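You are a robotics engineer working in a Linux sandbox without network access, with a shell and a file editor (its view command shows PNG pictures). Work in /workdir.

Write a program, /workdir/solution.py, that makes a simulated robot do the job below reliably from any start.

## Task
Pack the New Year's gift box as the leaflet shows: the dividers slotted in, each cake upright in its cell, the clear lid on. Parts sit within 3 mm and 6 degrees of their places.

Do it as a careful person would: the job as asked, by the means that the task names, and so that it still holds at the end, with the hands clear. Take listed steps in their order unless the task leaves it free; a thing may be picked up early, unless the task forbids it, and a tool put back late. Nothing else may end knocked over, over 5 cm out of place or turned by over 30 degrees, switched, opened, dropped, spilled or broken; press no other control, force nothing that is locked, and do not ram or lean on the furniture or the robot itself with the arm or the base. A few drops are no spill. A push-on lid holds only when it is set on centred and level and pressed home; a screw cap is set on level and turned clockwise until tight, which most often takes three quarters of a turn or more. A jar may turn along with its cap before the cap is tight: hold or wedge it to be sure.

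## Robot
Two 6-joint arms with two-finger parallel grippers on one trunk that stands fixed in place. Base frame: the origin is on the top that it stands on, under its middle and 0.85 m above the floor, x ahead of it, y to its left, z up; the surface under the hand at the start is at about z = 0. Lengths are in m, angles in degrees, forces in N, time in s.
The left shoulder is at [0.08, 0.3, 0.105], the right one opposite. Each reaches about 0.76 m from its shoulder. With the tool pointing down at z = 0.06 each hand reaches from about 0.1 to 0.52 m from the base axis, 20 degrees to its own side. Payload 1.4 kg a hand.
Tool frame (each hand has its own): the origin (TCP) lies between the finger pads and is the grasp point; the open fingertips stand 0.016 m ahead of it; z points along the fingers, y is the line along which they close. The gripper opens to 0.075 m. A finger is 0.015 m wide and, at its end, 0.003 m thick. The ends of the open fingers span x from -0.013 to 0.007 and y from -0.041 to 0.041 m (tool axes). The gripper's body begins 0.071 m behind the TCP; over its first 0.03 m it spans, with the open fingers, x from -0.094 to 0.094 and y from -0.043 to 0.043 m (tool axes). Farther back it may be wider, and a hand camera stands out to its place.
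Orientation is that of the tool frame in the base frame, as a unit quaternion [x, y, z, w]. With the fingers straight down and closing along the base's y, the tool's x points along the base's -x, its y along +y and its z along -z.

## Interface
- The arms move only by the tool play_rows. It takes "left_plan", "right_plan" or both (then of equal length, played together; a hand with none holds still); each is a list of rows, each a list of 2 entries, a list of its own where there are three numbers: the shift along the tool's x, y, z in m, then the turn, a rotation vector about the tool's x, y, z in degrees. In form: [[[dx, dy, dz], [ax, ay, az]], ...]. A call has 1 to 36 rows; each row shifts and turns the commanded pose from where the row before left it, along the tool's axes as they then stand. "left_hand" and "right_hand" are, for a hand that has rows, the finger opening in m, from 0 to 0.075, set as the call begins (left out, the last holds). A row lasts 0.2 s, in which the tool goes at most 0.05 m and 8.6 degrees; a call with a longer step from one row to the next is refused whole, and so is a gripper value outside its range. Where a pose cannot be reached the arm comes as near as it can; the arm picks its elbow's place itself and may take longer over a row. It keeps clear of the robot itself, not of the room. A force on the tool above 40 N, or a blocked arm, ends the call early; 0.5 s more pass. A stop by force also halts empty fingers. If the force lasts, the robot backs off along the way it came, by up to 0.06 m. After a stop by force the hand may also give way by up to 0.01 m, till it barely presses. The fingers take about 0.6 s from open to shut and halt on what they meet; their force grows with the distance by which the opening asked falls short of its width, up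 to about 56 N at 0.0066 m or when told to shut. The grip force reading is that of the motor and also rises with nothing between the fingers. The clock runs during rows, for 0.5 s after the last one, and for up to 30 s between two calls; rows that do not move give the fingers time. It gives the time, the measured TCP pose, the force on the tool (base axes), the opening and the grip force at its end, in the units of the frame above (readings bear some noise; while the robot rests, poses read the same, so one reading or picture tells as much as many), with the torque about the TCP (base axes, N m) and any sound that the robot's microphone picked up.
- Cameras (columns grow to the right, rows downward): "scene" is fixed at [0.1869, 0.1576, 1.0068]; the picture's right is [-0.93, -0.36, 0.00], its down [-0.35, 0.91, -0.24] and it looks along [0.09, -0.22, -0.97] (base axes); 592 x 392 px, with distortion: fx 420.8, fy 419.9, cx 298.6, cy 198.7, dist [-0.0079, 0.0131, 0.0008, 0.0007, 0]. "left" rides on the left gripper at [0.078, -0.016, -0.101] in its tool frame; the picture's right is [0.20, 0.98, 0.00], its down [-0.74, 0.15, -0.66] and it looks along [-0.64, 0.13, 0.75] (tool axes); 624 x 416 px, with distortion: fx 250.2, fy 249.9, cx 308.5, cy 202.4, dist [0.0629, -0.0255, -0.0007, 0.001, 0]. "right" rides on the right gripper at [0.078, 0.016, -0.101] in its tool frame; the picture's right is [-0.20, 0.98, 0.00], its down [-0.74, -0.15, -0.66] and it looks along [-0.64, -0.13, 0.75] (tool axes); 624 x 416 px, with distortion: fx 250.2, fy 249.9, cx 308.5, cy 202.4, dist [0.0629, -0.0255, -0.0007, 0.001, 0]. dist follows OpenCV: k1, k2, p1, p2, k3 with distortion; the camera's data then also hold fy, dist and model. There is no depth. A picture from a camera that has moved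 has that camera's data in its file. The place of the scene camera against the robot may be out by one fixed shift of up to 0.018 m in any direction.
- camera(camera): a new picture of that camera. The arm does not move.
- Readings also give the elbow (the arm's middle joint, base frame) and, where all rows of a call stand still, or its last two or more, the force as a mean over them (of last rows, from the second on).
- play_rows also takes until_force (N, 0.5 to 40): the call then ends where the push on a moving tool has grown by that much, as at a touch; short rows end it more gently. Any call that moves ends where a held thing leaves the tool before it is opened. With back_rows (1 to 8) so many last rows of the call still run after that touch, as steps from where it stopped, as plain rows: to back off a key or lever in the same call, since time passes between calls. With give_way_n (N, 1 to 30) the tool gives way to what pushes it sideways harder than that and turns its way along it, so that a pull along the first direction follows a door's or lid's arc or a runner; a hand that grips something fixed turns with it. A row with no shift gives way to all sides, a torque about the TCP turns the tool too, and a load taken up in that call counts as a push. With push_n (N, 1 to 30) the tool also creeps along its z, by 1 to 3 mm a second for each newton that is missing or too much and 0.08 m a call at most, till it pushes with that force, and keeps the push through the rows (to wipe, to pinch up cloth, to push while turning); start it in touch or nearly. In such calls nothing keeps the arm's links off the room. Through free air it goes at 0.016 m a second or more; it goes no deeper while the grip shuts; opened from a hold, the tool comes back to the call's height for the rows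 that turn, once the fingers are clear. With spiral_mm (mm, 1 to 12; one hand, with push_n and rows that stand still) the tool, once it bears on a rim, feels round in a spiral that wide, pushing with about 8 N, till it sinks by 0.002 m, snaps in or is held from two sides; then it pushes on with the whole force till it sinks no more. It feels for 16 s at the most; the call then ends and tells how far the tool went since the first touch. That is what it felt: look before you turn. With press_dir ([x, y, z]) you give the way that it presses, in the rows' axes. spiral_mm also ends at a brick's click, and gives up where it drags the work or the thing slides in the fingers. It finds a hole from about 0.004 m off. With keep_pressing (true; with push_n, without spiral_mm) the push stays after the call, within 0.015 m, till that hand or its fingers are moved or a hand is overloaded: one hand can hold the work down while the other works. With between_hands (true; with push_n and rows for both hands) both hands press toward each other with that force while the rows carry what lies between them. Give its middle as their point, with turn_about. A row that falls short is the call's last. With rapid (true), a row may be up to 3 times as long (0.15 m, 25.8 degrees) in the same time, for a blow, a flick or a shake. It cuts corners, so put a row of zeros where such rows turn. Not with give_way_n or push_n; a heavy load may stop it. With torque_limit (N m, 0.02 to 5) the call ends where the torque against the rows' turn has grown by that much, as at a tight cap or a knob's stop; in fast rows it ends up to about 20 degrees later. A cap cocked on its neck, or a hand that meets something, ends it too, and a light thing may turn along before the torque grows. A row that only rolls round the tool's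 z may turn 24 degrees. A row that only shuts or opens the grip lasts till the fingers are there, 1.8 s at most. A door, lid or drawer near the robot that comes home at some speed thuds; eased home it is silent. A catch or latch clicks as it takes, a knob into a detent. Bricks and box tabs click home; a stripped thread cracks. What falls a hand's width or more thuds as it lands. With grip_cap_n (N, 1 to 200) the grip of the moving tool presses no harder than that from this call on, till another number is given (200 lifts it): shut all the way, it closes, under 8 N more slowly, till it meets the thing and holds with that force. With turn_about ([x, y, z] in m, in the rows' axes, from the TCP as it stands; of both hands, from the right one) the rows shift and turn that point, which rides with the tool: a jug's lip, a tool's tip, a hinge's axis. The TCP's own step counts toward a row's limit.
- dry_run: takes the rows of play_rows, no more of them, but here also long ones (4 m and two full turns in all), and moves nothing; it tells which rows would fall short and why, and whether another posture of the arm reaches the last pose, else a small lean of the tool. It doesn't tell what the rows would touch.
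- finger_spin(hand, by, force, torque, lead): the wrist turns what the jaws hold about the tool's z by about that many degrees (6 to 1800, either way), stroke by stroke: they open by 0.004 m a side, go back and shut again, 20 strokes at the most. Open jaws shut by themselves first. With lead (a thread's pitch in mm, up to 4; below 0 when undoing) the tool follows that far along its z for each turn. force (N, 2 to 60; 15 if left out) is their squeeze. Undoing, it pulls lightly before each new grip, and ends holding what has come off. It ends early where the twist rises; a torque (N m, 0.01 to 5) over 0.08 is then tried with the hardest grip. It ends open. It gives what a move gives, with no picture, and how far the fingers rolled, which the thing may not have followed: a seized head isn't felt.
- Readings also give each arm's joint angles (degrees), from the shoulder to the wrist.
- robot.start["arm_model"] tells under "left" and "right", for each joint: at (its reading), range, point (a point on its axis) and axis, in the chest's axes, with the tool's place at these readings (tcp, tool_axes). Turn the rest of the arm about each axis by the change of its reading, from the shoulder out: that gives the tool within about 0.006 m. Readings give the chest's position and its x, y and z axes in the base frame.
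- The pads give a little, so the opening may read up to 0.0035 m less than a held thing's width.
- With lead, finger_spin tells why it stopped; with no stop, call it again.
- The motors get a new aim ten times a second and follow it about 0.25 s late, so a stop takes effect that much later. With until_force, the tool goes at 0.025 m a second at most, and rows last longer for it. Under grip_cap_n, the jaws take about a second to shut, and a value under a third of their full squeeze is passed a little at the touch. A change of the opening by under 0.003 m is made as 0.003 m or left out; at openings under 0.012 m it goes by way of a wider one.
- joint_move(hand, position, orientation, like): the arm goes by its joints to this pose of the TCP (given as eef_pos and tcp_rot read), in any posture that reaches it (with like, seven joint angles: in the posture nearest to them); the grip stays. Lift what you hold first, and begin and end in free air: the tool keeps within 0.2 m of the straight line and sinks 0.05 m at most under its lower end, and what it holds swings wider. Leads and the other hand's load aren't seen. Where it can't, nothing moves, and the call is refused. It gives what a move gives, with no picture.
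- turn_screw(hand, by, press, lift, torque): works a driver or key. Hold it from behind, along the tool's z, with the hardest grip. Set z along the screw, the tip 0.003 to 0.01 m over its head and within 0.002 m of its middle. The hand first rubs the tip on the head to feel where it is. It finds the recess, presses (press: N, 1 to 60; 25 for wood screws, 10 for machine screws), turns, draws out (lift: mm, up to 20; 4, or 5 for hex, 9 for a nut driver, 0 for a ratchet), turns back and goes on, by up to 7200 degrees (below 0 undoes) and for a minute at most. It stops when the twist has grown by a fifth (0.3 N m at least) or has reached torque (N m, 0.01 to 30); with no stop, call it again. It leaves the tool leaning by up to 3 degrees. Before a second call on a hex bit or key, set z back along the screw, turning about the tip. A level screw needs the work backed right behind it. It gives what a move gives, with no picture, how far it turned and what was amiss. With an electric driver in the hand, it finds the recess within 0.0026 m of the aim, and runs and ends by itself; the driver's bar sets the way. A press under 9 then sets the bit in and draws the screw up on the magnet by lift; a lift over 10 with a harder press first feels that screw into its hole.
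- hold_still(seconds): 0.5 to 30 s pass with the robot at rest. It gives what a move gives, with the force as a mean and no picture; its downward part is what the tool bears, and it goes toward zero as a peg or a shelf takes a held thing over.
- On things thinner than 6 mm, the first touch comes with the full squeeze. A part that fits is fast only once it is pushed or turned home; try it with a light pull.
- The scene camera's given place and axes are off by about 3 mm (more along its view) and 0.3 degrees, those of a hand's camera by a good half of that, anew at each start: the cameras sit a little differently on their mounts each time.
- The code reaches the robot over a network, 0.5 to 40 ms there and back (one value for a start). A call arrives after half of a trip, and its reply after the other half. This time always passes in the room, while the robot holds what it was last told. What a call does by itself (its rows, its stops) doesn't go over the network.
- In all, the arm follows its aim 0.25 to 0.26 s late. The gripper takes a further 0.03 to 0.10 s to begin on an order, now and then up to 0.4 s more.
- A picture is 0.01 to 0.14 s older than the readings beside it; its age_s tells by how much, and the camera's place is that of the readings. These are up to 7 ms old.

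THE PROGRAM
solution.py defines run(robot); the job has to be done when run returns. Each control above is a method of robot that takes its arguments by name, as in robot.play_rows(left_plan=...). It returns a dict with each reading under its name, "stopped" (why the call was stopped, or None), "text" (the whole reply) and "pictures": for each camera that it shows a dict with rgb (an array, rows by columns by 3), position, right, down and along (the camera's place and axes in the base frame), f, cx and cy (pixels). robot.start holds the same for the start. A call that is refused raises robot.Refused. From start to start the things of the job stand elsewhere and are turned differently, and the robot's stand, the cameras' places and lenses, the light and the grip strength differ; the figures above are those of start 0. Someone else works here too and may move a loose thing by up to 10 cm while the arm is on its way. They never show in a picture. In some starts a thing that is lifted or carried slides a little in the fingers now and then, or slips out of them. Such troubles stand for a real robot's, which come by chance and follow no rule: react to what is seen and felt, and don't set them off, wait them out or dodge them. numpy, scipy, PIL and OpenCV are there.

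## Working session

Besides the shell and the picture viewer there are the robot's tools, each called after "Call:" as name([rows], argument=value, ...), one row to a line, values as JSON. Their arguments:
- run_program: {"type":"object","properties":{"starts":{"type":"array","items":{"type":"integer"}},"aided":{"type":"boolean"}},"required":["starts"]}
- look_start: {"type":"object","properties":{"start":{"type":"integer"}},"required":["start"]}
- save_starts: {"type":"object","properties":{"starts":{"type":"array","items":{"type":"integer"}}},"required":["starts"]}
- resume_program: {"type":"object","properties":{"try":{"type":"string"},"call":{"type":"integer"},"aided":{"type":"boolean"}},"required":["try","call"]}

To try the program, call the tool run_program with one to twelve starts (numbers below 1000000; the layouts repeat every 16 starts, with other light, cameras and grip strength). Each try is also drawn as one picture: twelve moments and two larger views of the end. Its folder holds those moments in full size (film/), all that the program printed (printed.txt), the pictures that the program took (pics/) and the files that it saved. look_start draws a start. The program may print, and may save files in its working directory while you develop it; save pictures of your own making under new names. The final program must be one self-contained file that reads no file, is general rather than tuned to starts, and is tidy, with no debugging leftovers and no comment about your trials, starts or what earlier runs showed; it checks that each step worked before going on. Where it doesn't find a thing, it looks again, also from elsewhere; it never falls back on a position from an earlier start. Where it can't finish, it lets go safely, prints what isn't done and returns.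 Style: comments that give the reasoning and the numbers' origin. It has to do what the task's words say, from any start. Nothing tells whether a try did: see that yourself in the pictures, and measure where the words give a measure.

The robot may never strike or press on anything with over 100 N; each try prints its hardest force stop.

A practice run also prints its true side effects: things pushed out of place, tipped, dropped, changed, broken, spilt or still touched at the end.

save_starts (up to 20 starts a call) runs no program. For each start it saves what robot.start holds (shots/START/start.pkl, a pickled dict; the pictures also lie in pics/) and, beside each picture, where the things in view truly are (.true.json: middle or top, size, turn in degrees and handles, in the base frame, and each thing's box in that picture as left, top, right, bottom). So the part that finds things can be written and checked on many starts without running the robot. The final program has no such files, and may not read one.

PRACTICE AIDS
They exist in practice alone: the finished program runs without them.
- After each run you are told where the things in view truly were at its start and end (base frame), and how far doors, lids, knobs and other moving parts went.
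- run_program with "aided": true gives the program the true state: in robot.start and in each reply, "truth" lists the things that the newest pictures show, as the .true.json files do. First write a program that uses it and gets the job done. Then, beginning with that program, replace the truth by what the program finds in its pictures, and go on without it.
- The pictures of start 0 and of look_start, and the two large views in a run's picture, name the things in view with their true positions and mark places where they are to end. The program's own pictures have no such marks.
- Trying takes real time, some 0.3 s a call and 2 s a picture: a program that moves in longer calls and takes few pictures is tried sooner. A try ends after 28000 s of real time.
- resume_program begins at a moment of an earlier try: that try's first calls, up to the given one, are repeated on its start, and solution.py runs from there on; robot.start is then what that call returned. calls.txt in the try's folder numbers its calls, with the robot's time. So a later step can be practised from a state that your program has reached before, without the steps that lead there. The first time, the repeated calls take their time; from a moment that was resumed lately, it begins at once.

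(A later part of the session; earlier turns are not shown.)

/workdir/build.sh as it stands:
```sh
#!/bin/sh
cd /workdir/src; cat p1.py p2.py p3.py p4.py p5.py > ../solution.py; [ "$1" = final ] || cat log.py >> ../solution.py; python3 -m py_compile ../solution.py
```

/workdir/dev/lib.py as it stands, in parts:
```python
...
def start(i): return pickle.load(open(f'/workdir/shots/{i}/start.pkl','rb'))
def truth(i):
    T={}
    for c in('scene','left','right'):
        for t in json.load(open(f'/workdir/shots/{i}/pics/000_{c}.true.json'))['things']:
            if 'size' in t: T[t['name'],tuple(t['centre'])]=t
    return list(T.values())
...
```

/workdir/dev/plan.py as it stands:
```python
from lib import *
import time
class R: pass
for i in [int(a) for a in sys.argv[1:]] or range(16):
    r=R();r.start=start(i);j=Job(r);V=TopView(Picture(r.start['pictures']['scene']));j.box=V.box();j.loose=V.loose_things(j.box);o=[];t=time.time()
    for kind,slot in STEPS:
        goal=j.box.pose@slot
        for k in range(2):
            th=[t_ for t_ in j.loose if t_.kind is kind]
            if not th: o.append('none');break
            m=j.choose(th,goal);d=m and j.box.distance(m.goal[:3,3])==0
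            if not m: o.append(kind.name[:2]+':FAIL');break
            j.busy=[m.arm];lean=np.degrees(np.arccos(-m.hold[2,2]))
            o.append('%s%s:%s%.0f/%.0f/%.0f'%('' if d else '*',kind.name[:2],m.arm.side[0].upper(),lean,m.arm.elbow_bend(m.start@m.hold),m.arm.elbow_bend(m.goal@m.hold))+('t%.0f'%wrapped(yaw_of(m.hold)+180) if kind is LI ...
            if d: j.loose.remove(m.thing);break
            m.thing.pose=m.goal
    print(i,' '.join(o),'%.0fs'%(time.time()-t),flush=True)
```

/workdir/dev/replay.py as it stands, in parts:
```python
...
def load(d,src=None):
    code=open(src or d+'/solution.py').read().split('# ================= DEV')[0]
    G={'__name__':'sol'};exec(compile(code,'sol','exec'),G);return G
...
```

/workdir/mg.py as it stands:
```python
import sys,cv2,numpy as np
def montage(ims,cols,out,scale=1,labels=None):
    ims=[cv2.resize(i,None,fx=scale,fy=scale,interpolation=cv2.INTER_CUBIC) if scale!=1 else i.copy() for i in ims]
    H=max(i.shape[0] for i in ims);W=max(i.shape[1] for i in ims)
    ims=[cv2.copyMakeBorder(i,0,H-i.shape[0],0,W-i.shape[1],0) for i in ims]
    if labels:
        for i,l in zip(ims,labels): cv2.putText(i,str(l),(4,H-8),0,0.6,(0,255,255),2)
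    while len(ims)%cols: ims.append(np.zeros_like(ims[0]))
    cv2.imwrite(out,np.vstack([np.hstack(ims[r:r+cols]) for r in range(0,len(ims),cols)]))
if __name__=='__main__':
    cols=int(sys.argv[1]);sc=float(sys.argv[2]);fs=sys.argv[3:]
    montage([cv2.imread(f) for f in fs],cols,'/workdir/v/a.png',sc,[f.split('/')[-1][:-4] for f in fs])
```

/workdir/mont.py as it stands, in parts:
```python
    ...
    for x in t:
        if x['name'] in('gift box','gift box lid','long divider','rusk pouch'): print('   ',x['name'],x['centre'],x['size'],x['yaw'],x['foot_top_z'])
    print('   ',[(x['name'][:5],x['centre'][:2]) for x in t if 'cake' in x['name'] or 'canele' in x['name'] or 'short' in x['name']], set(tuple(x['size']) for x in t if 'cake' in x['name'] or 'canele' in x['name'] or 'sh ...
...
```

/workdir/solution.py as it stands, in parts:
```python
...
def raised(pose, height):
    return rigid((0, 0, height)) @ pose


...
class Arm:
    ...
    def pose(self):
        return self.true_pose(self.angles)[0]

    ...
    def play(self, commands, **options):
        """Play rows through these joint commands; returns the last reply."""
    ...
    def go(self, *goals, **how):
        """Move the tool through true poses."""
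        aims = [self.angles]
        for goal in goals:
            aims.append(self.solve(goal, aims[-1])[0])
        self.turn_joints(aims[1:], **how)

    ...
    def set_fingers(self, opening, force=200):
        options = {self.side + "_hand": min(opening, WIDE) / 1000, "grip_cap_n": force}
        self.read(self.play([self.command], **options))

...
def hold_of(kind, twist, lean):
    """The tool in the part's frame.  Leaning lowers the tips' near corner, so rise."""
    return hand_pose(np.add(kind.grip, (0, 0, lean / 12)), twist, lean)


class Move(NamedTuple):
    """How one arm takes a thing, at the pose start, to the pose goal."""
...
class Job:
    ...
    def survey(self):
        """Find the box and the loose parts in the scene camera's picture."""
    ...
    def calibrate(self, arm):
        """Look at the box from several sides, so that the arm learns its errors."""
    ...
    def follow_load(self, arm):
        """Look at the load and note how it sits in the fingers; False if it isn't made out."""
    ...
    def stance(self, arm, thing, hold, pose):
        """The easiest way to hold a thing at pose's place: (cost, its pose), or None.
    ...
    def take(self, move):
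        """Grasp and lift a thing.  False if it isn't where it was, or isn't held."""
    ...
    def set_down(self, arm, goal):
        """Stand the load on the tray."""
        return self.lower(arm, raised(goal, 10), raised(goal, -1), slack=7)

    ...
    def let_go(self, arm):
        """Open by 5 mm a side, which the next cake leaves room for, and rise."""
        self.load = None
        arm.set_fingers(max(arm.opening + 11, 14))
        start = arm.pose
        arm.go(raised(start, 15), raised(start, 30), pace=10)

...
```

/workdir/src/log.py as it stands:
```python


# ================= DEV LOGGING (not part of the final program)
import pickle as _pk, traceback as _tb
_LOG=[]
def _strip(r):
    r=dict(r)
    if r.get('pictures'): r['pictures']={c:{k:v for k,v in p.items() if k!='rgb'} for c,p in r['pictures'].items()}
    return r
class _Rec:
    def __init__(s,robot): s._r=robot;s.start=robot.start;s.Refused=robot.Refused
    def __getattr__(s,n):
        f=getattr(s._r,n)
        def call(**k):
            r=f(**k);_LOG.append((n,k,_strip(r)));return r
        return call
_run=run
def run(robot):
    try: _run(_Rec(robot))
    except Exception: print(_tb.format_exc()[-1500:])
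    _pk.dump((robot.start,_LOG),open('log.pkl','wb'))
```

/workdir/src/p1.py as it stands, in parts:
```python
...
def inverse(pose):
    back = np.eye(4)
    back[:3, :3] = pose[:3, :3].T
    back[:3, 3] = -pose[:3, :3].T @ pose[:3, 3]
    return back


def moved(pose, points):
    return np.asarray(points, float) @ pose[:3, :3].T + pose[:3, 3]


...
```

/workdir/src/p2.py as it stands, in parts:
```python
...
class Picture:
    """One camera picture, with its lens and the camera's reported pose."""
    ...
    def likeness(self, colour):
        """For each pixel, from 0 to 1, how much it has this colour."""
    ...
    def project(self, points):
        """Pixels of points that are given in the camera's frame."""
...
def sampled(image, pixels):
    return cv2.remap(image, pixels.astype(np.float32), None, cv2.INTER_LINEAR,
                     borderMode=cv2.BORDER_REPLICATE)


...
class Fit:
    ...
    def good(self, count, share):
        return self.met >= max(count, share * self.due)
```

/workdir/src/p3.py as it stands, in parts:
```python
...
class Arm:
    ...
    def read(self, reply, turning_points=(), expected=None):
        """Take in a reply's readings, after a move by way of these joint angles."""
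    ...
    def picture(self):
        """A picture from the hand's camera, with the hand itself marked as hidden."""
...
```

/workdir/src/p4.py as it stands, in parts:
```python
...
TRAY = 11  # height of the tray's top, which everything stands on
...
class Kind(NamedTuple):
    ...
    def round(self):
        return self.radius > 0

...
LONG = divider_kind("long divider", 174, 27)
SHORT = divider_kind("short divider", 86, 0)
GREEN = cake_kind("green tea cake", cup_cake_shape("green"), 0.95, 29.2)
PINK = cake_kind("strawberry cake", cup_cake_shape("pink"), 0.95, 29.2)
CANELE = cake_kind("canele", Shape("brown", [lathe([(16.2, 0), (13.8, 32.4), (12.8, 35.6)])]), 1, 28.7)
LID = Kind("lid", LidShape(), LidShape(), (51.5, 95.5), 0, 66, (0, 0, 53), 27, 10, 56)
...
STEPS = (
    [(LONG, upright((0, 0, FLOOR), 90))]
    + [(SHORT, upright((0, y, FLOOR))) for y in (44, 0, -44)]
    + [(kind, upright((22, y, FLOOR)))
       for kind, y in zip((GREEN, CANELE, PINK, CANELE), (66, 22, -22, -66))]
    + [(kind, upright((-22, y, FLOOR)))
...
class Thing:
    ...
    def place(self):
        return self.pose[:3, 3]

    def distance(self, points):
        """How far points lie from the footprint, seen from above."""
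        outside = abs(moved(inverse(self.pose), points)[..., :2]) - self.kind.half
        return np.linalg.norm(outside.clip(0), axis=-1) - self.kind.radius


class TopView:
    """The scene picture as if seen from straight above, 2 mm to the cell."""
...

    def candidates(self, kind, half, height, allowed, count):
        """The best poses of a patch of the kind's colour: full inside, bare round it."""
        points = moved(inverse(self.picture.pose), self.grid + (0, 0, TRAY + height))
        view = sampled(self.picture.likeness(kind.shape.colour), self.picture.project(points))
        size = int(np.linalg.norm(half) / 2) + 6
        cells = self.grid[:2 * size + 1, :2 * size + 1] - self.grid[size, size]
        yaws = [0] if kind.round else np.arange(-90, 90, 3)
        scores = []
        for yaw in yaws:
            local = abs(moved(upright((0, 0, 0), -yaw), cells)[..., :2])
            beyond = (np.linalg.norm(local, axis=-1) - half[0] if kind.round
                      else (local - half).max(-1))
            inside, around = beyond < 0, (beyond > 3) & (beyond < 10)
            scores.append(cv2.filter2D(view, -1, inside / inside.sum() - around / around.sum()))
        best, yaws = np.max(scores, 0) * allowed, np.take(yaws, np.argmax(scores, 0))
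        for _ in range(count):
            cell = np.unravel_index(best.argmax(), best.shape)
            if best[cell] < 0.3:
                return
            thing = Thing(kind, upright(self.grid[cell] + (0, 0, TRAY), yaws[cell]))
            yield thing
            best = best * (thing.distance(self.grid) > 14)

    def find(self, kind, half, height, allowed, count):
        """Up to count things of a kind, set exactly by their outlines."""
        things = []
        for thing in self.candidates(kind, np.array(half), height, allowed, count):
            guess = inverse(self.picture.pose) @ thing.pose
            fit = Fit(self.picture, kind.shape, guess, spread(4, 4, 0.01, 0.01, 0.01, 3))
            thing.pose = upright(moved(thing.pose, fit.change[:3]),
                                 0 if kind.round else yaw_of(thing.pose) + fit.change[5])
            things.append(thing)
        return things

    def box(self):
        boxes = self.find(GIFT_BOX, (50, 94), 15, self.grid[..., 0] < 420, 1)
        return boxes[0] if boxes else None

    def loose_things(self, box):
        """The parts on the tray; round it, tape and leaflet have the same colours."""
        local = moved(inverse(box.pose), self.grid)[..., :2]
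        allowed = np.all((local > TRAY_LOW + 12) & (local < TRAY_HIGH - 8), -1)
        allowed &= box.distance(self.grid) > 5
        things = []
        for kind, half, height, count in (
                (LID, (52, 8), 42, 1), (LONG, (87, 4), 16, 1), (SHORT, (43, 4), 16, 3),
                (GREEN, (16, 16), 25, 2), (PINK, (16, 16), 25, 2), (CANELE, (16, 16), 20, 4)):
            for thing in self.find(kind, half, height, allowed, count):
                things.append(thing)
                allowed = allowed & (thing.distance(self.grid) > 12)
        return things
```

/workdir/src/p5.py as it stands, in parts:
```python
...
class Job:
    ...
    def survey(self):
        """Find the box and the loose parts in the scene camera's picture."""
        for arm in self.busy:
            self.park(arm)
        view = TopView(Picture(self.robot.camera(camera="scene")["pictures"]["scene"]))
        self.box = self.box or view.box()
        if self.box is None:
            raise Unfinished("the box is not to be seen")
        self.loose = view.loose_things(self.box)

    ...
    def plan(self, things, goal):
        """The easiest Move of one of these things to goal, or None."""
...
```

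```bash
cd /workdir && cat > dev/sv.py <<'E'
"""sv.py RUN:idx ... : survey on the idx-th scene picture of a run"""
from lib import *
from PIL import Image
def scenes(run):
    d='/workdir/runs/'+run;st,L=pickle.load(open(d+'/log.pkl','rb'))
    files=[f for f in sorted(glob.glob(d+'/pics/*.png'),key=lambda f:int(os.path.basename(f).split('_')[0])) if not os.path.basename(f).startswith('000')];k=0;out=[]
    for i,(n,kw,r) in enumerate(L):
        if isinstance(r,str): continue
        for c,p in (r.get('pictures') or {}).items():
            if c=='scene': out.append((i+1,dict(p,rgb=np.array(Image.open(files[k]).convert('RGB'))),r.get('truth')))
            k+=1
    return out
def rect(V,box,height=16,s=2):
    g=np.stack(np.meshgrid(np.arange(270,-80,-1/s),np.arange(360,-160,-1/s),[height],indexing='ij'),-1)[:,:,0]
    px=V.picture.project(moved(inverse(V.picture.pose)@box.pose,g));return px
if __name__=='__main__':
    ims=[]
    for a in sys.argv[1:]:
        run,i=a.split(':');S=scenes(run);box=TopView(Picture(S[0][1])).box();V=TopView(Picture(S[int(i)][1]));px=rect(V,box,16,1.5)
        im=((sampled(V.picture.rgb,px)[...,::-1].clip(0,255)/255)**.7*255).astype(np.uint8);lk=(sampled(V.picture.likeness('gold'),px)*255).astype(np.uint8)
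        ims+=[im[:400,380:],cv2.cvtColor(lk,8)[:400,380:]]
    montage(ims,4,'/workdir/v/a.png')
E
cd dev; python3 sv.py 010_start0:4 010_start1:4 010_start8:4 010_start14:4
```

```text
(no output)
```

View /workdir/v/a.png

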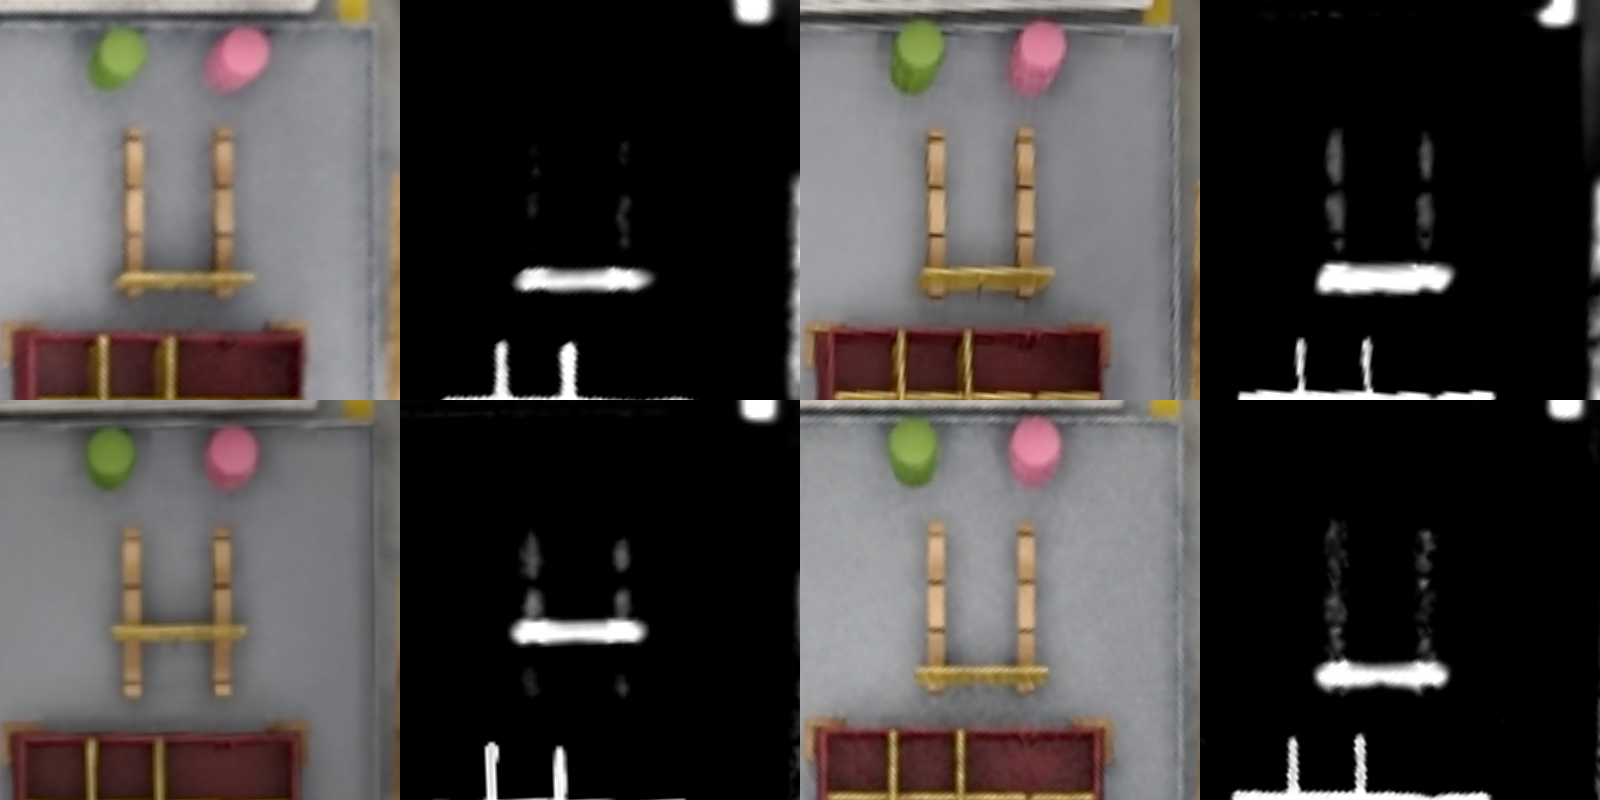

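```bash
cd /workdir && python3 - <<'E'
def sub(f,a,b,n=1):
    s=open(f).read();assert a in s,(f,a);open(f,'w').write(s.replace(a,b,n))
p='src/p4.py'
sub(p,'''    def loose_things(self, box):
        """The parts on the tray; round it, tape and leaflet have the same colours."""''','''    def loose_things(self, box, kinds):
        """Those of these parts that stand on the tray; round it, other things look alike."""''')
sub(p,'''        for kind, half, height, count in (
                (LID, (52, 8), 42, 1), (LONG, (87, 4), 16, 1), (SHORT, (43, 4), 16, 3),
                (GREEN, (16, 16), 25, 2), (PINK, (16, 16), 25, 2), (CANELE, (16, 16), 20, 4)):
            for thing in self.find(kind, half, height, allowed, count):''','''        for kind, half, height in ((LID, (52, 8), 42), (LONG, (87, 4), 16), (SHORT, (43, 4), 16),
                                   (GREEN, (16, 16), 25), (PINK, (16, 16), 25), (CANELE, (16, 16), 20)):
            for thing in self.find(kind, half, height, allowed, kinds.count(kind)):''')
sub(p,'''            things.append(thing)
        return things

    def box''','''            things.append(thing)
            thing.dbg = (round(float(self.score), 2), fit.met, fit.due)
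        return things

    def box''')
sub(p,'''            if best[cell] < 0.3:''','''            self.score = best[cell]
            if best[cell] < 0.3:''')
sub('src/p5.py',"view.loose_things(self.box)","view.loose_things(self.box, [kind for kind, _ in STEPS[len(self.packed):]])")
sub('dev/plan.py',"V.loose_things(j.box)","V.loose_things(j.box,[k for k,_ in STEPS])")
E
cat > dev/sv2.py <<'E'
from sv import *
import collections
Q=collections.defaultdict(list)
for run in sys.argv[1:]:
    S=scenes(run);box=TopView(Picture(S[0][1])).box()
    for n,p,T in S[1:5]:
        T=[t for t in T if 'size' in t];b=np.array(box.place[:2])/1000
        loose=[t for t in T if t['name'].replace('gift box lid','lid') in [k.name for k,_ in STEPS] and box.distance(1000*np.array(t['centre']))>0]
        kinds=[k for k in (LID,LONG,SHORT,GREEN,PINK,CANELE) for t in loose if t['name'].endswith(k.name)]
        V=TopView(Picture(p));things=V.loose_things(box,kinds+[CANELE,SHORT,PINK,GREEN])
        for th in things:
            d=min([np.linalg.norm(1000*np.array(t['centre'][:2])-th.place[:2]) for t in loose if t['name'].endswith(th.kind.name)]+[999])
            Q[th.kind.name,d<30].append((th.dbg[0],th.dbg[1]/max(1,th.dbg[2])))
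        if len([1 for th in things])<len(kinds): print(run,n,'missing')
for k,v in sorted(Q.items()): v=np.array(v);print(k,len(v),v.min(0),v.max(0))
E
cd dev; python3 sv2.py 010_start{0,1,4,8,14,19}
```

```text
('canele', np.True_) 96 [0.64 0.63] [0.93 1.  ]
('green tea cake', np.True_) 48 [0.69 0.8 ] [0.94 1.  ]
('lid', np.True_) 24 [0.75 0.87] [0.81 0.96]
('long divider', np.True_) 6 [0.61 0.92] [0.82 0.98]
('short divider', np.False_) 6 [0.33 0.2 ] [0.34 0.29]
('short divider', np.True_) 54 [0.62 0.65] [0.87 1.  ]
('strawberry cake', np.True_) 48 [0.67 0.79] [0.96 1.  ]
```

```bash
cd /workdir && python3 - <<'E'
def sub(f,a,b,n=1):
    s=open(f).read();assert a in s,(f,a);open(f,'w').write(s.replace(a,b,n))
p='src/p4.py'
sub(p,'''            things.append(thing)
            thing.dbg = (round(float(self.score), 2), fit.met, fit.due)
''','''            if fit.good(10, 0.4):
                things.append(thing)
''')
sub(p,'''            self.score = best[cell]
            if best[cell] < 0.3:''','''            if best[cell] < 0.45:  # a true patch scores 0.6 to 0.95, the rack's wood 0.35''')
E
cat > dev/sv3.py <<'E'
from lib import *
for i in range(16):
    V=TopView(Picture(start(i)['pictures']['scene']));b=V.box();print(i,b is not None and len(V.loose_things(b,[k for k,_ in STEPS])),end='; ')
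E
./build.sh; cd dev; python3 sv3.py
```

```text
0 13; 1 13; 2 13; 3 13; 4 13; 5 13; 6 13; 7 10; 8 13; 9 13; 10 13; 11 13; 12 13; 13 13; 14 13; 15 13; 
```

```bash
cd /workdir/dev && cat > t5.py <<'E'
from sv import *
V=TopView(Picture(start(7)['pictures']['scene']));b=V.box();print([t.kind.name for t in V.loose_things(b,[k for k,_ in STEPS])])
px=rect(V,b,16,1.2);im=((sampled(V.picture.rgb,px)[...,::-1].clip(0,255)/255)**.7*255).astype(np.uint8);lk=(sampled(V.picture.likeness('gold'),px)*255).astype(np.uint8)
montage([im,cv2.cvtColor(lk,8)],2,'/workdir/v/a.png')
E
python3 t5.py
```

```text
['lid', 'short divider', 'short divider', 'green tea cake', 'green tea cake', 'strawberry cake', 'canele', 'canele', 'canele', 'canele']
```

View /workdir/v/a.png

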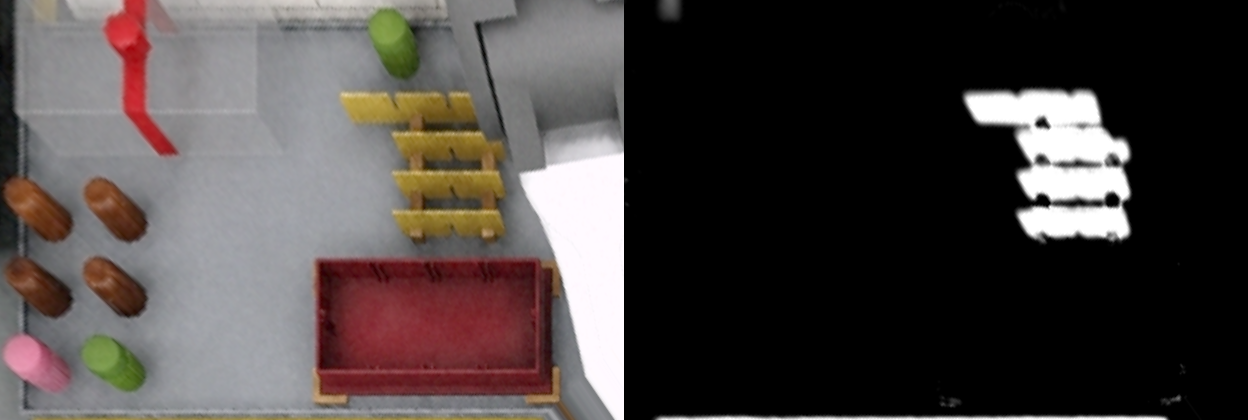

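```bash
cd /workdir && python3 - <<'E'
def sub(f,a,b,n=1):
    s=open(f).read();assert a in s,(f,a);open(f,'w').write(s.replace(a,b,n))
p='src/p4.py'
sub(p,'''    def candidates(self, kind, half, height, allowed, count):
        """The best poses of a patch of the kind's colour: full inside, bare round it."""
        points = moved(inverse(self.picture.pose), self.grid + (0, 0, TRAY + height))
        view = sampled(self.picture.likeness(kind.shape.colour), self.picture.project(points))
''','''    def filled(self, colour, heights):
        """For each cell, how far the colour shows at all of these heights above it."""
        layers = (moved(inverse(self.picture.pose), self.grid + (0, 0, TRAY + z)) for z in heights)
        return np.min([sampled(self.picture.likeness(colour), self.picture.project(points))
                       for points in layers], 0)

    def candidates(self, kind, half, heights, allowed, count):
        """The best poses of a patch of the kind's colour: full inside, bare round it."""
        view = self.filled(kind.shape.colour, heights)
''')
sub(p,"def find(self, kind, half, height, allowed, count)","def find(self, kind, half, heights, allowed, count)")
sub(p,"np.array(half), height, allowed","np.array(half), heights, allowed")
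sub(p,"(50, 94), 15,","(50, 94), (3, 22),")
sub(p,'''        for kind, half, height in ((LID, (52, 8), 42), (LONG, (87, 4), 16), (SHORT, (43, 4), 16),
                                   (GREEN, (16, 16), 25), (PINK, (16, 16), 25), (CANELE, (16, 16), 20)):
            for thing in self.find(kind, half, height, allowed, kinds.count(kind)):''','''        card, cake = (7, 13, 19, 24), (4, 17, 30)
        for kind, half, heights in (
                (LID, (52, 8), (42,)), (LONG, (87, 3), card), (SHORT, (43, 3), card),
                (GREEN, (15, 15), cake), (PINK, (15, 15), cake), (CANELE, (15, 15), cake)):
            for thing in self.find(kind, half, heights, allowed, kinds.count(kind)):''')
E
cat > dev/sv3.py <<'E'
from sv import *
import collections
Q=collections.defaultdict(list)
src=open('/workdir/src/p4.py').read().replace("            if best[cell] < 0.45","            SC.append(best[cell])\n            if best[cell] < 0.25").replace("            if fit.good(10, 0.4):","            thing.dbg=(SC[-1],fit.met/max(1,fit.due))\n            if True:");SC=[];exec(src)
def one(tag,p,T,box=None):
    V=TopView(Picture(p));b=box or V.box()
    if not box: Q['box',True].append(b.dbg)
    T=[t for t in T if 'size' in t]
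    loose=[t for t in T if t['name'].replace('gift box lid','lid') in [k.name for k,_ in STEPS] and b.distance(1000*np.array(t['centre']))>0]
    kinds=[k for k in (LID,LONG,SHORT,GREEN,PINK,CANELE) for t in loose if t['name'].endswith(k.name)]
    things=V.loose_things(b,kinds+[CANELE,SHORT,PINK,GREEN]);n=0
    for th in things:
        d=min([np.linalg.norm(1000*np.array(t['centre'][:2])-th.place[:2]) for t in loose if t['name'].endswith(th.kind.name)]+[999])
        Q[th.kind.name,bool(d<25)].append(th.dbg);n+=d<25
        if d<25 and min(th.dbg)<.55: print(tag,th.kind.name,np.round(th.dbg,2))
    if n<len(kinds): print(tag,'missing',len(kinds)-n)
    return b
for i in range(16): one(i,start(i)['pictures']['scene'],truth(i))
for run in sys.argv[1:]:
    S=scenes(run);box=None
    for n,p,T in S[1:5]: box=one((run,n),p,T,box)
for k,v in sorted(Q.items()): v=np.array(v);print(k,len(v),v.min(0),v.max(0))
E
./build.sh; cd dev; python3 sv3.py 010_start{0,1,4,8,14,19}
```

```text
0 short divider [0.28 0.36]
1 short divider [0.28 0.26]
7 long divider [0.42 0.44]
7 short divider [0.5  0.77]
7 short divider [0.33 0.3 ]
('010_start0', 4) short divider [0.28 0.32]
('010_start0', 4) canele [0.54 0.88]
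('010_start0', 36) short divider [0.28 0.37]
('010_start0', 36) canele [0.55 0.88]
('010_start0', 60) canele [0.53 0.82]
('box', True) 22 [0.94 0.58] [0.98 0.99]
('canele', True) 160 [0.53 0.63] [0.95 1.  ]
('green tea cake', True) 80 [0.88 0.77] [0.94 1.  ]
('lid', True) 40 [0.75 0.87] [0.83 0.96]
('long divider', True) 22 [0.42 0.44] [0.85 0.98]
('short divider', False) 32 [0.25 0.11] [0.3  0.38]
('short divider', True) 107 [0.28 0.26] [0.88 1.  ]
('strawberry cake', True) 79 [0.67 0.56] [0.94 1.  ]
```

```bash
cd /workdir && sed -i 's/if best\[cell\] < 0.45:  # .*/if best[cell] < 0.4:  # a true patch scores 0.5 to 0.95, the rack'"'"'s wood 0.3/' src/p4.py && sed -i 's/< 0.45"/< 0.4"/' dev/sv3.py && grep -n "best\[cell\]" src/p4.py && ./build.sh
```

```text
114:            if best[cell] < 0.4:  # a true patch scores 0.5 to 0.95, the rack's wood 0.3
```

Call:
run_program(starts=[7,0,8,19], aided=true)

```text
start 7: the program ran to its end; ended at 18 s after 11 calls; force stops 0; side effects: none; picture: runs/011_start7/film.png
truly, at the start (base frame, m): long divider middle [0.447, -0.179, 0.025], turned -98.0 degrees; short divider middle [0.416, -0.175, 0.025], turned -98.0 degrees; short divider middle [0.384, -0.17, 0.025], turned -98.0 degrees; short divider middle [0.352, -0.166, 0.025], turned -98.0 degrees; green tea cake middle [0.272, 0.123, 0.03], turned -8.0 degrees; canele middle [0.408, 0.169, 0.03], turned -8.0 degrees; strawberry cake middle [0.492, -0.22, 0.03], turned -8.0 degrees; canele middle [0.344, 0.177, 0.03], turned -8.0 degrees; canele middle [0.399, 0.106, 0.03], turned -8.0 degrees; strawberry cake middle [0.281, 0.186, 0.03], turned -8.0 degrees; canele middle [0.336, 0.115, 0.03], turned -8.0 degrees; green tea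 cake middle [0.503, -0.141, 0.03], turned -8.0 degrees; gift box lid middle [0.501, 0.056, 0.044], turned -98.0 degrees; shop scale tare button middle [0.439, 0.301, 0.064], slid to -0.0 (shut 0.0, open 0.002); rusk pouch middle [0.313, -0.363, 0.011], turned -100.0 degrees; shop scale middle [0.59, 0.342, 0.21], turned -98.0 degrees
truly, at the end (base frame, m): long divider middle [0.447, -0.179, 0.025], turned -98.0 degrees; short divider middle [0.416, -0.175, 0.025], turned -98.0 degrees; short divider middle [0.384, -0.17, 0.025], turned -98.0 degrees; short divider middle [0.352, -0.166, 0.025], turned -98.0 degrees; green tea cake middle [0.272, 0.123, 0.03], turned -8.0 degrees; canele middle [0.408, 0.169, 0.03], turned -8.0 degrees; strawberry cake middle [0.492, -0.22, 0.03], turned -8.0 degrees; canele middle [0.344, 0.177, 0.03], turned -8.0 degrees; canele middle [0.399, 0.106, 0.03], turned -8.0 degrees; strawberry cake middle [0.281, 0.186, 0.03], turned -8.0 degrees; canele middle [0.336, 0.115, 0.03], turned -8.0 degrees; green tea cake middle [0.503, -0.141, 0.03], turned -8.0 degrees; gift box lid middle [0.501, 0.056, 0.044], turned -98.0 degrees; rusk pouch middle [0.313, -0.363, 0.011], turned -100.0 degrees; rusk pouch middle [0.297, -0.476, 0.011], turned -95.0 degrees; shop scale tare button middle [0.439, 0.301, 0.064], slid to -0.0 (shut 0.0, open 0.002)
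truly, parts that move: shop scale tare button slides from 0 (shut) to 2 (open) mm: -0 at the start, -0 to -0 on the way, -0 at the end
none seen long divider
none seen long divider
none seen long divider
none seen long divider
none seen long divider
none seen long divider
none seen long divider
none seen long divider
Not done: a long divider could not be packed

start 0: the program ran to its end; ended at 300 s after 188 calls; force stops 0; side effects: gb cake0 broken; picture: runs/011_start0/film.png
truly, at the start (base frame, m): long divider middle [0.434, -0.23, 0.025], turned -101.0 degrees; short divider middle [0.403, -0.224, 0.025], turned -101.0 degrees; short divider middle [0.371, -0.218, 0.025], turned -101.0 degrees; short divider middle [0.34, -0.211, 0.025], turned -101.0 degrees; green tea cake middle [0.278, 0.082, 0.03], turned -11.0 degrees; canele middle [0.416, 0.119, 0.03], turned -11.0 degrees; strawberry cake middle [0.476, -0.274, 0.03], turned -11.0 degrees; canele middle [0.353, 0.132, 0.03], turned -11.0 degrees; canele middle [0.404, 0.057, 0.03], turned -11.0 degrees; strawberry cake middle [0.29, 0.144, 0.03], turned -11.0 degrees; canele middle [0.341, 0.07, 0.03], turned -11.0 degrees; green tea cake middle [0.492, -0.196, 0.03], turned -11.0 degrees; gift box lid middle [0.503, 0.001, 0.044], turned -101.0 degrees; shop scale tare button middle [0.456, 0.25, 0.064], slid to -0.0 (shut 0.0, open 0.002); rusk pouch middle [0.288, -0.405, 0.011], turned -103.0 degrees; gift box middle [0.261, -0.18, 0.025], turned -101.0 degrees
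truly, at the end (base frame, m): long divider middle [0.259, -0.182, 0.03], turned -101.0 degrees; short divider middle [0.25, -0.224, 0.03], turned 169.0 degrees; short divider middle [0.259, -0.181, 0.03], turned 169.0 degrees; short divider middle [0.268, -0.138, 0.03], turned 169.0 degrees; green tea cake middle [0.28, 0.082, 0.03], turned -16.0 degrees; canele middle [0.416, 0.119, 0.03], turned -11.0 degrees; strawberry cake middle [0.476, -0.274, 0.03], turned -11.0 degrees; canele middle [0.353, 0.131, 0.03], turned -11.0 degrees; canele middle [0.404, 0.057, 0.03], turned -11.0 degrees; strawberry cake middle [0.29, 0.144, 0.03], turned -11.0 degrees; canele middle [0.341, 0.07, 0.03], turned -11.0 degrees; green tea cake middle [0.492, -0.196, 0.03], turned -11.0 degrees; gift box lid middle [0.503, 0.001, 0.044], turned -101.0 degrees; gift packing tray middle [0.374, -0.101, 0.011], turned -101.0 degrees; shop scale tare button middle [0.456, 0.25, 0.064], slid to -0.0 (shut 0.0, open 0.002); gift box middle [0.26, -0.181, 0.025], turned -101.0 degrees
truly, parts that move: shop scale tare button slides from 0 (shut) to 2 (open) mm: -0 at the start, -0 to -0 on the way, -0 at the end
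long divider True [ 0.5 -0.2  0.1]
short divider True [-0.4 -0.7  0.1]
short divider True [ 0.2 -0.6  0. ]
short divider True [-0.  -0.2  0. ]
halted green tea cake stopped in row 1 (right hand): the held thing left the tool; the commanded pose is now the measured one
halted green tea cake stopped in row 1 (right hand): the held thing left the tool; the commanded pose is now the measured one
take failed green tea cake False
take failed green tea cake False
take failed green tea cake False
take failed green tea cake False
take failed green tea cake False
take failed green tea cake False
Not done: a green tea cake could not be packed

start 8: the program ran to its end; ended at 358 s after 260 calls; force stops 0; side effects: gb cake0 broken; gb cake4 is still touched; picture: runs/011_start8/film.png
truly, at the start (base frame, m): long divider middle [0.48, -0.06, 0.025], turned -83.0 degrees; short divider middle [0.448, -0.064, 0.025], turned -83.0 degrees; short divider middle [0.417, -0.068, 0.025], turned -83.0 degrees; short divider middle [0.385, -0.072, 0.025], turned -83.0 degrees; green tea cake middle [0.234, 0.188, 0.03], turned 7.0 degrees; canele middle [0.354, 0.266, 0.03], turned 7.0 degrees; strawberry cake middle [0.534, -0.089, 0.03], turned 7.0 degrees; canele middle [0.29, 0.258, 0.03], turned 7.0 degrees; canele middle [0.361, 0.203, 0.03], turned 7.0 degrees; strawberry cake middle [0.226, 0.25, 0.03], turned 7.0 degrees; canele middle [0.298, 0.196, 0.03], turned 7.0 degrees; green tea cake middle [0.524, -0.009, 0.03], turned 7.0 degrees; gift box lid middle [0.473, 0.181, 0.044], turned -83.0 degrees; rusk pouch middle [0.396, -0.272, 0.011], turned -85.0 degrees; shop scale tare button middle [0.35, 0.403, 0.064], slid to -0.0 (shut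 0.0, open 0.002); rusk pouch middle [0.41, -0.386, 0.011], turned -80.0 degrees
truly, at the end (base frame, m): long divider middle [0.299, -0.068, 0.03], turned -83.0 degrees; short divider middle [0.304, -0.112, 0.03], turned 7.0 degrees; short divider middle [0.299, -0.069, 0.03], turned -173.0 degrees; short divider middle [0.294, -0.025, 0.03], turned -173.0 degrees; green tea cake middle [0.314, 0.002, 0.035], turned -6.0 degrees; canele middle [0.354, 0.266, 0.03], turned 7.0 degrees; strawberry cake middle [0.534, -0.089, 0.03], turned 7.0 degrees; canele middle [0.29, 0.258, 0.03], turned 7.0 degrees; canele middle [0.317, -0.042, 0.075], turned -29.0 degrees; strawberry cake middle [0.227, 0.25, 0.03], turned 7.0 degrees; canele middle [0.324, -0.048, 0.035], turned -21.0 degrees; green tea cake middle [0.524, -0.009, 0.03], turned 7.0 degrees; gift box lid middle [0.473, 0.181, 0.044], turned -83.0 degrees; gift box middle [0.299, -0.068, 0.025], turned -83.0 degrees; gift packing tray middle [0.383, 0.044, 0.011], turned -83.0 degrees; rusk pouch middle [0.41, -0.386, 0.011], turned -80.0 degrees
truly, parts that move: shop scale tare button slides from 0 (shut) to 2 (open) mm: -0 at the start, -0 to -0 on the way, -0 at the end
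long divider True [ 0.3 -0.1  0.1]
short divider True [ 0.1 -0.9  0. ]
short divider True [-0.3 -0.2 -0. ]
short divider True [ 0.2 -0.3  0. ]
halted green tea cake stopped in row 1 (left hand): the held thing left the tool; the commanded pose is now the measured one
green tea cake True [ 0.2  0.8 -0.1]
canele True [ 2.9 -0.6  0.2]
take failed canele False
put again canele
put again canele
put again canele
put again canele
put again canele
Not done: put failed

start 19: the program ran to its end; ended at 359 s after 237 calls; force stops 0; side effects: none; picture: runs/011_start19/film.png
truly, at the start (base frame, m): long divider middle [0.449, -0.171, 0.025], turned -95.0 degrees; short divider middle [0.417, -0.168, 0.025], turned -95.0 degrees; short divider middle [0.385, -0.165, 0.025], turned -95.0 degrees; short divider middle [0.353, -0.163, 0.025], turned -95.0 degrees; green tea cake middle [0.259, 0.123, 0.03], turned -5.0 degrees; canele middle [0.392, 0.174, 0.03], turned -5.0 degrees; strawberry cake middle [0.495, -0.21, 0.03], turned -5.0 degrees; canele middle [0.328, 0.18, 0.03], turned -5.0 degrees; canele middle [0.387, 0.111, 0.03], turned -5.0 degrees; strawberry cake middle [0.265, 0.185, 0.03], turned -5.0 degrees; canele middle [0.323, 0.117, 0.03], turned -5.0 degrees; green tea cake middle [0.502, -0.13, 0.03], turned -5.0 degrees; gift box lid middle [0.491, 0.066, 0.044], turned -95.0 degrees; shop scale tare button middle [0.417, 0.309, 0.064], slid to -0.0 (shut 0.0, open 0.002); rusk pouch middle [0.323, -0.361, 0.011], turned -97.0 degrees; shop scale middle [0.565, 0.356, 0.21], turned -95.0 degrees
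truly, at the end (base frame, m): green tea cake middle [0.256, 0.125, 0.03], turned -6.0 degrees; canele middle [0.392, 0.174, 0.03], turned -5.0 degrees; strawberry cake middle [0.495, -0.21, 0.03], turned -5.0 degrees; canele middle [0.328, 0.18, 0.03], turned -5.0 degrees; canele middle [0.387, 0.111, 0.03], turned -5.0 degrees; strawberry cake middle [0.265, 0.185, 0.03], turned -5.0 degrees; canele middle [0.333, 0.056, 0.03], turned -7.0 degrees; green tea cake middle [0.502, -0.13, 0.03], turned -5.0 degrees; gift box lid middle [0.491, 0.066, 0.044], turned -95.0 degrees; shop scale tare button middle [0.417, 0.309, 0.064], slid to -0.0 (shut 0.0, open 0.002); gift packing tray middle [0.375, -0.049, 0.011], turned -95.0 degrees; gift box middle [0.27, -0.141, 0.025], turned -95.0 degrees; ticket drawer middle [0.166, 0.441, -0.124], slid to 0.0 (shut 0.0, open 0.36); print key middle [0.451, 0.605, 0.04], slid to -0.0 (shut 0.0, open 0.002); unpriced strudel tray middle [0.341, 0.666, 0.022], turned -93.0 degrees; sample drawer middle [0.118, -0.112, -0.124], slid to 0.0 (shut 0.0, open 0.36)
truly, parts that move: shop scale tare button slides from 0 (shut) to 2 (open) mm: -0 at the start, -0 to -0 on the way, -0 at the end; ticket drawer slides from 0 (shut) to 360 (open) mm: 0 at the start, 0 to 0 on the way, 0 at the end; print key slides from 0 (shut) to 2 (open) mm: -0 at the start, -0 to -0 on the way, -0 at the end; sample drawer slides from 0 (shut) to 360 (open) mm: 0 at the start, 0 to 0 on the way, 0 at the end
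long divider True [0.8 0.3 0.1]
short divider True [-0.1 -0.7  0. ]
short divider True [ 0.1 -0.2 -0. ]
short divider True [-0.  -0.2  0. ]
halted green tea cake stopped in row 1 (right hand): the held thing left the tool; the commanded pose is now the measured one
halted green tea cake stopped in row 1 (right hand): the held thing left the tool; the commanded pose is now the measured one
halted green tea cake stopped in row 1 (right hand): the held thing left the tool; the commanded pose is now the measured one
halted green tea cake stopped in row 1 (right hand): the held thing left the tool; the commanded pose is now the measured one
halted green tea cake stopped in row 1 (right hand): the held thing left the tool; the commanded pose is now the measured one
halted green tea cake stopped in row 1 (right hand): the held thing left the tool; the commanded pose is now the measured one
halted green tea cake stopped in row 1 (right hand): the held thing left the tool; the commanded pose is now the measured one
halted green tea cake stopped in row 1 (right hand): the held thing left the tool; the commanded pose is now the measured one
Not done: a green tea cake could not be packed
```

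```bash
cd /workdir && cat > dev/grips.py <<'E'
import pickle,glob,sys
for run in sys.argv[1:]:
    s,L=pickle.load(open('/workdir/runs/'+run+'/log.pkl','rb'));print(run);last=0
    for i,(n,k,r) in enumerate(L):
        if isinstance(r,str): continue
        if 'grip_cap_n' in k and k['grip_cap_n']<20:
            h='left' if 'left_plan' in k else 'right'
            nx=[(round(L[j][2][h+'_opening']*1000,1),L[j][2][h+'_grip_force'],'STOP'*bool(L[j][2]['stopped'])) for j in range(i+1,min(i+3,len(L))) if h+'_opening' in L[j][2]]
            print('  ',i+1,h[0],'ask %.1f cap %s ->'%(1000*k[h+'_hand'],k['grip_cap_n']),round(r[h+'_opening']*1000,1),r[h+'_grip_force'],'dt %.1f'%(r['time']-last),*nx)
        last=r.get('time',last)
E
python3 dev/grips.py 011_start0 011_start8 011_start19
```

```text
011_start0
   115 r ask 28.8 cap 4 -> 30.0 0.6 dt 3.1 (41.2, 0.1, '')
   129 r ask 28.8 cap 4 -> 29.1 0.0 dt 3.0 (40.0, 0.0, '')
   143 r ask 28.8 cap 4 -> 29.1 0.1 dt 2.2 (33.0, 0.1, '') (29.1, 0.0, '')
   145 r ask 28.3 cap 4 -> 29.1 0.0 dt 0.9 (31.9, 0.0, '') (29.1, 0.1, '')
   147 r ask 27.8 cap 4 -> 29.1 0.1 dt 0.9 (31.9, 0.0, '') (25.5, 1.9, '')
   149 r ask 27.3 cap 4 -> 25.5 1.9 dt 0.9 (31.4, 0.1, '') (42.6, 0.0, '')
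011_start8
   138 l ask 28.8 cap 4 -> 28.7 12.3 dt 2.2 (28.4, 0.0, 'STOP')
   153 l ask 28.8 cap 4 -> 30.0 0.0 dt 2.3 (33.0, 0.0, '') (29.0, 0.0, '')
   155 l ask 28.3 cap 4 -> 29.0 0.0 dt 0.9 (32.0, 0.0, '') (28.1, 0.7, '')
   157 l ask 27.8 cap 4 -> 28.1 0.7 dt 5.5 (32.0, 0.0, '') (25.7, 2.4, '')
   159 l ask 27.3 cap 4 -> 25.7 2.4 dt 1.1 (25.7, 2.2, '')
   187 l ask 28.3 cap 4 -> 28.1 13.1 dt 2.5 (28.1, 12.6, '')
   224 l ask 28.3 cap 4 -> 28.4 11.9 dt 2.2 (28.4, 12.3, '')
011_start19
   131 r ask 28.8 cap 4 -> 29.7 0.0 dt 3.2 (41.1, 0.0, '')
   145 r ask 28.8 cap 4 -> 28.2 13.2 dt 2.5 (29.7, 0.5, 'STOP')
   160 r ask 28.8 cap 4 -> 26.7 7.0 dt 2.8 (37.8, 0.1, '')
   174 r ask 28.8 cap 4 -> 26.7 6.5 dt 2.8 (37.8, 0.1, '')
   188 r ask 28.8 cap 4 -> 26.7 7.0 dt 2.8 (38.1, 0.0, '')
   204 r ask 28.8 cap 4 -> 30.0 0.7 dt 3.3 (40.8, 0.0, '')
   218 r ask 28.8 cap 4 -> 27.9 11.9 dt 2.5 (30.0, 0.8, 'STOP')
   233 r ask 28.8 cap 4 -> 27.9 12.9 dt 2.5 (26.7, 6.5, 'STOP')
```

```bash
cd /workdir && python3 - <<'E'
import pickle
for run,ns in (('011_start0',(115,)),('011_start8',(138,139,159,187)),('011_start19',(145,146,160))):
    s,L=pickle.load(open('/workdir/runs/'+run+'/log.pkl','rb'))
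    for n in ns:
        nm,k,r=L[n-1];h='left' if 'left_plan' in k else 'right'
        print(run,n,{a:(b if 'plan' not in a else len(b)) for a,b in k.items()},r['stopped'],[l for l in r['text'].split('\n') if not l.startswith(('left_','right_','chest','time','right j','left j'))])
E
sed -n 113,118p runs/011_start0/calls.txt; sed -n 136,142p runs/011_start8/calls.txt;  python3 dev/replay.py 011_start8 128 141 | cut -c1-150; python3 dev/replay.py 011_start0 106 118 | cut -c1-150
```

```text
011_start0 115 {'right_plan': 1, 'right_hand': 0.028811764705882353, 'grip_cap_n': 4} stopped in row 1 (right hand): the held thing left the tool; the commanded pose is now the measured one ['stopped in row 1 (right hand): the held thing left the tool; the commanded pose is now the measured one']
011_start8 138 {'left_plan': 1, 'left_hand': 0.028811764705882353, 'grip_cap_n': 4} None []
011_start8 139 {'left_plan': 8} stopped in row 1 (left hand): the held thing left the tool; the commanded pose is now the measured one ['stopped in row 1 (left hand): the held thing left the tool; the commanded pose is now the measured one']
011_start8 159 {'left_plan': 1, 'left_hand': 0.027311764705882355, 'grip_cap_n': 4} None []
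011_start8 187 {'left_plan': 1, 'left_hand': 0.028311764705882352, 'grip_cap_n': 4} None []
011_start19 145 {'right_plan': 1, 'right_hand': 0.028811764705882353, 'grip_cap_n': 4} None []
011_start19 146 {'right_plan': 8} stopped in row 1 (right hand): the held thing left the tool; the commanded pose is now the measured one ['stopped in row 1 (right hand): the held thing left the tool; the commanded pose is now the measured one']
011_start19 160 {'right_plan': 1, 'right_hand': 0.028811764705882353, 'grip_cap_n': 4} stopped in row 1 (right hand): the held thing left the tool; the commanded pose is now the measured one ['stopped in row 1 (right hand): the held thing left the tool; the commanded pose is now the measured one']
113 169.8 s play_rows
114 169.8 s camera
115 172.9 s play_rows
116 172.9 s camera
117 173.8 s play_rows
118 176.2 s play_rows
136 203.3 s play_rows
137 203.3 s camera
138 205.5 s play_rows
139 206.4 s play_rows
140 206.5 s camera
141 207.5 s play_rows
142 209.6 s play_rows
long divider True [ 0.3 -0.1  0.1]
short divider True [ 0.1 -0.9  0. ]
short divider True [-0.3 -0.2 -0. ]
short divider True [ 0.2 -0.3  0. ]
128 go l z122 miss [-0.9 -1 -0.6 0.2 -0.4 0.1]
130 go l z122 miss [-0.9 -0.7 -1.1 -0.1 -0.1 -0.2]
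132 go l z88 miss [-0.1 0.2 -0.3 0.1 -0.1 0.1]
133 thing True [-32.6 262.1 0.2 0 0 -42 ] T [-34.4 261.1 0 ] tilt 0 55/55 79/80
134 go l z72 miss [0.9 -0.6 1.1 0.1 0.5 -0.1]
135 thing True [-32.6 261.6 0.1 0 0 -42 ] T [-34.4 261.1 0 ] tilt 0 72/77 81/83
136 go l z56 miss [0.3 0.3 0.9 0 0.3 0.5]
137 thing True [-33 261.6 0.2 0 0 -42 ] T [-34.4 261.1 0 ] tilt 0 68/73 79/80
138 fingers (28.811764705882354, 4) 28.7 12.3
halted green tea cake stopped in row 1 (left hand): the held thing left the tool; the commanded pose is now the measured one
141 fingers (39.400000000000006,) 39.3 0.0
green tea cake True [ 0.2  0.8 -0.1]
canele True [ 2.9 -0.6  0.2]
take failed canele False
put again canele
put again canele
put again canele
put again canele
put again canele
Not done: put failed
long divider True [ 0.5 -0.2  0.1]
short divider True [-0.4 -0.7  0.1]
short divider True [ 0.2 -0.6  0. ]
short divider True [-0.  -0.2  0. ]
106 go r z115 miss [-0.2 0.1 0.1 -0.1 -0.2 -0 ]
107 go r z151 miss [1.8 -2.8 -0.7 0.1 0 -0.1]
109 go r z88 miss [-0.8 0.3 -2.2 0.2 -0.2 0.3]
110 thing True [-34.9 264.2 4.4 0 0 70.7] T [-32.5 261.6 0 ] tilt 0 0/0 84/85
111 go r z76 miss [-0.1 0.8 -1.4 -0.2 -0 0.1]
112 thing True [-35.5 264.4 4.5 0 0 70.7] T [-32.5 261.6 0 ] tilt 0 0/0 83/83
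113 go r z60 miss [-0.8 0.4 -1.2 -0.1 0 0 ]
114 thing True [-35.8 263.9 4.7 0 0 70.7] T [-32.5 261.6 0 ] tilt 0 0/0 79/80
halted green tea cake stopped in row 1 (right hand): the held thing left the tool; the commanded pose is now the measured one
117 fingers (41.0,) 41.2 0.1
118 go r z90 miss [-1.2 0 0.9 0 -0.2 0 ]
118 > survey
118 > park right
halted green tea cake stopped in row 1 (right hand): the held thing left the tool; the commanded pose is now the measured one
take failed green tea cake False
take failed green tea cake False
take failed green tea cake False
take failed green tea cake False
take failed green tea cake False
take failed green tea cake False
Not done: a green tea cake could not be packed
```

```bash
cd /workdir && ./build.sh final && cat >> solution.py <<'E'

def close_on(self, arm, kind):
    o=[];ask={GREEN.name:31.2,PINK.name:31.2,CANELE.name:30.4}[kind.name]
    for k in range(9):
        arm.set_fingers(ask+6);arm.set_fingers(ask);a=(arm.opening,arm.squeeze)
        arm.read(arm.play([arm.command]));o.append('%.1f:%.1f/%.1f>%.1f/%.1f'%(ask,*a,arm.opening,arm.squeeze))
        if a[1]>3.2: break
        ask-=0.4
    print(kind.name[:6],arm.side[0],'lean',self.lean,*o[-5:])
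    return True
Job.close_on=close_on
def run(robot):
    job=Job(robot);job.survey();left=job.arms[1];job.calibrate(left)
    for kind,lean in((GREEN,0),(PINK,16),(CANELE,0),(CANELE,24)):
        ths=sorted([t for t in job.loose if t.kind is kind and t.place[1]>30],key=lambda t:t.place[0]);th=ths[-1 if lean else 0];hold=hold_of(kind,0,lean);job.lean=lean
        st=job.stance(left,th,hold,th.pose)
        if not st: print('no stance');continue
        try:
            job.take(Move(0,left,th,hold,st[1],st[1]));p=left.pose@job.held;f=left.squeeze
            left.go(raised(left.pose,20),raised(left.pose,0));job.follow_load(left);print('   lifted',round(left.opening,1),f,left.squeeze,(left.pose@job.held)[:3,3]-p[:3,3])
            job.set_down(left,th.pose)
        except Halted as e: print('  halted',str(e)[:70])
        job.let_go(left)
E
cd dev && cat > t5.py <<'E'
from sv import *
V=TopView(Picture(scenes('011_start7')[1][1]));b=V.box();print([t.kind.name for t in V.loose_things(b,[k for k,_ in STEPS])])
px=rect(V,b,16,1.2);im=((sampled(V.picture.rgb,px)[...,::-1].clip(0,255)/255)**.7*255).astype(np.uint8)
montage([im,V.picture.rgb[...,::-1].clip(0,255).astype(np.uint8)],2,'/workdir/v/a.png')
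E
python3 t5.py
```

```text
['lid', 'short divider', 'short divider', 'short divider', 'green tea cake', 'green tea cake', 'strawberry cake', 'canele', 'canele', 'canele', 'canele']
```

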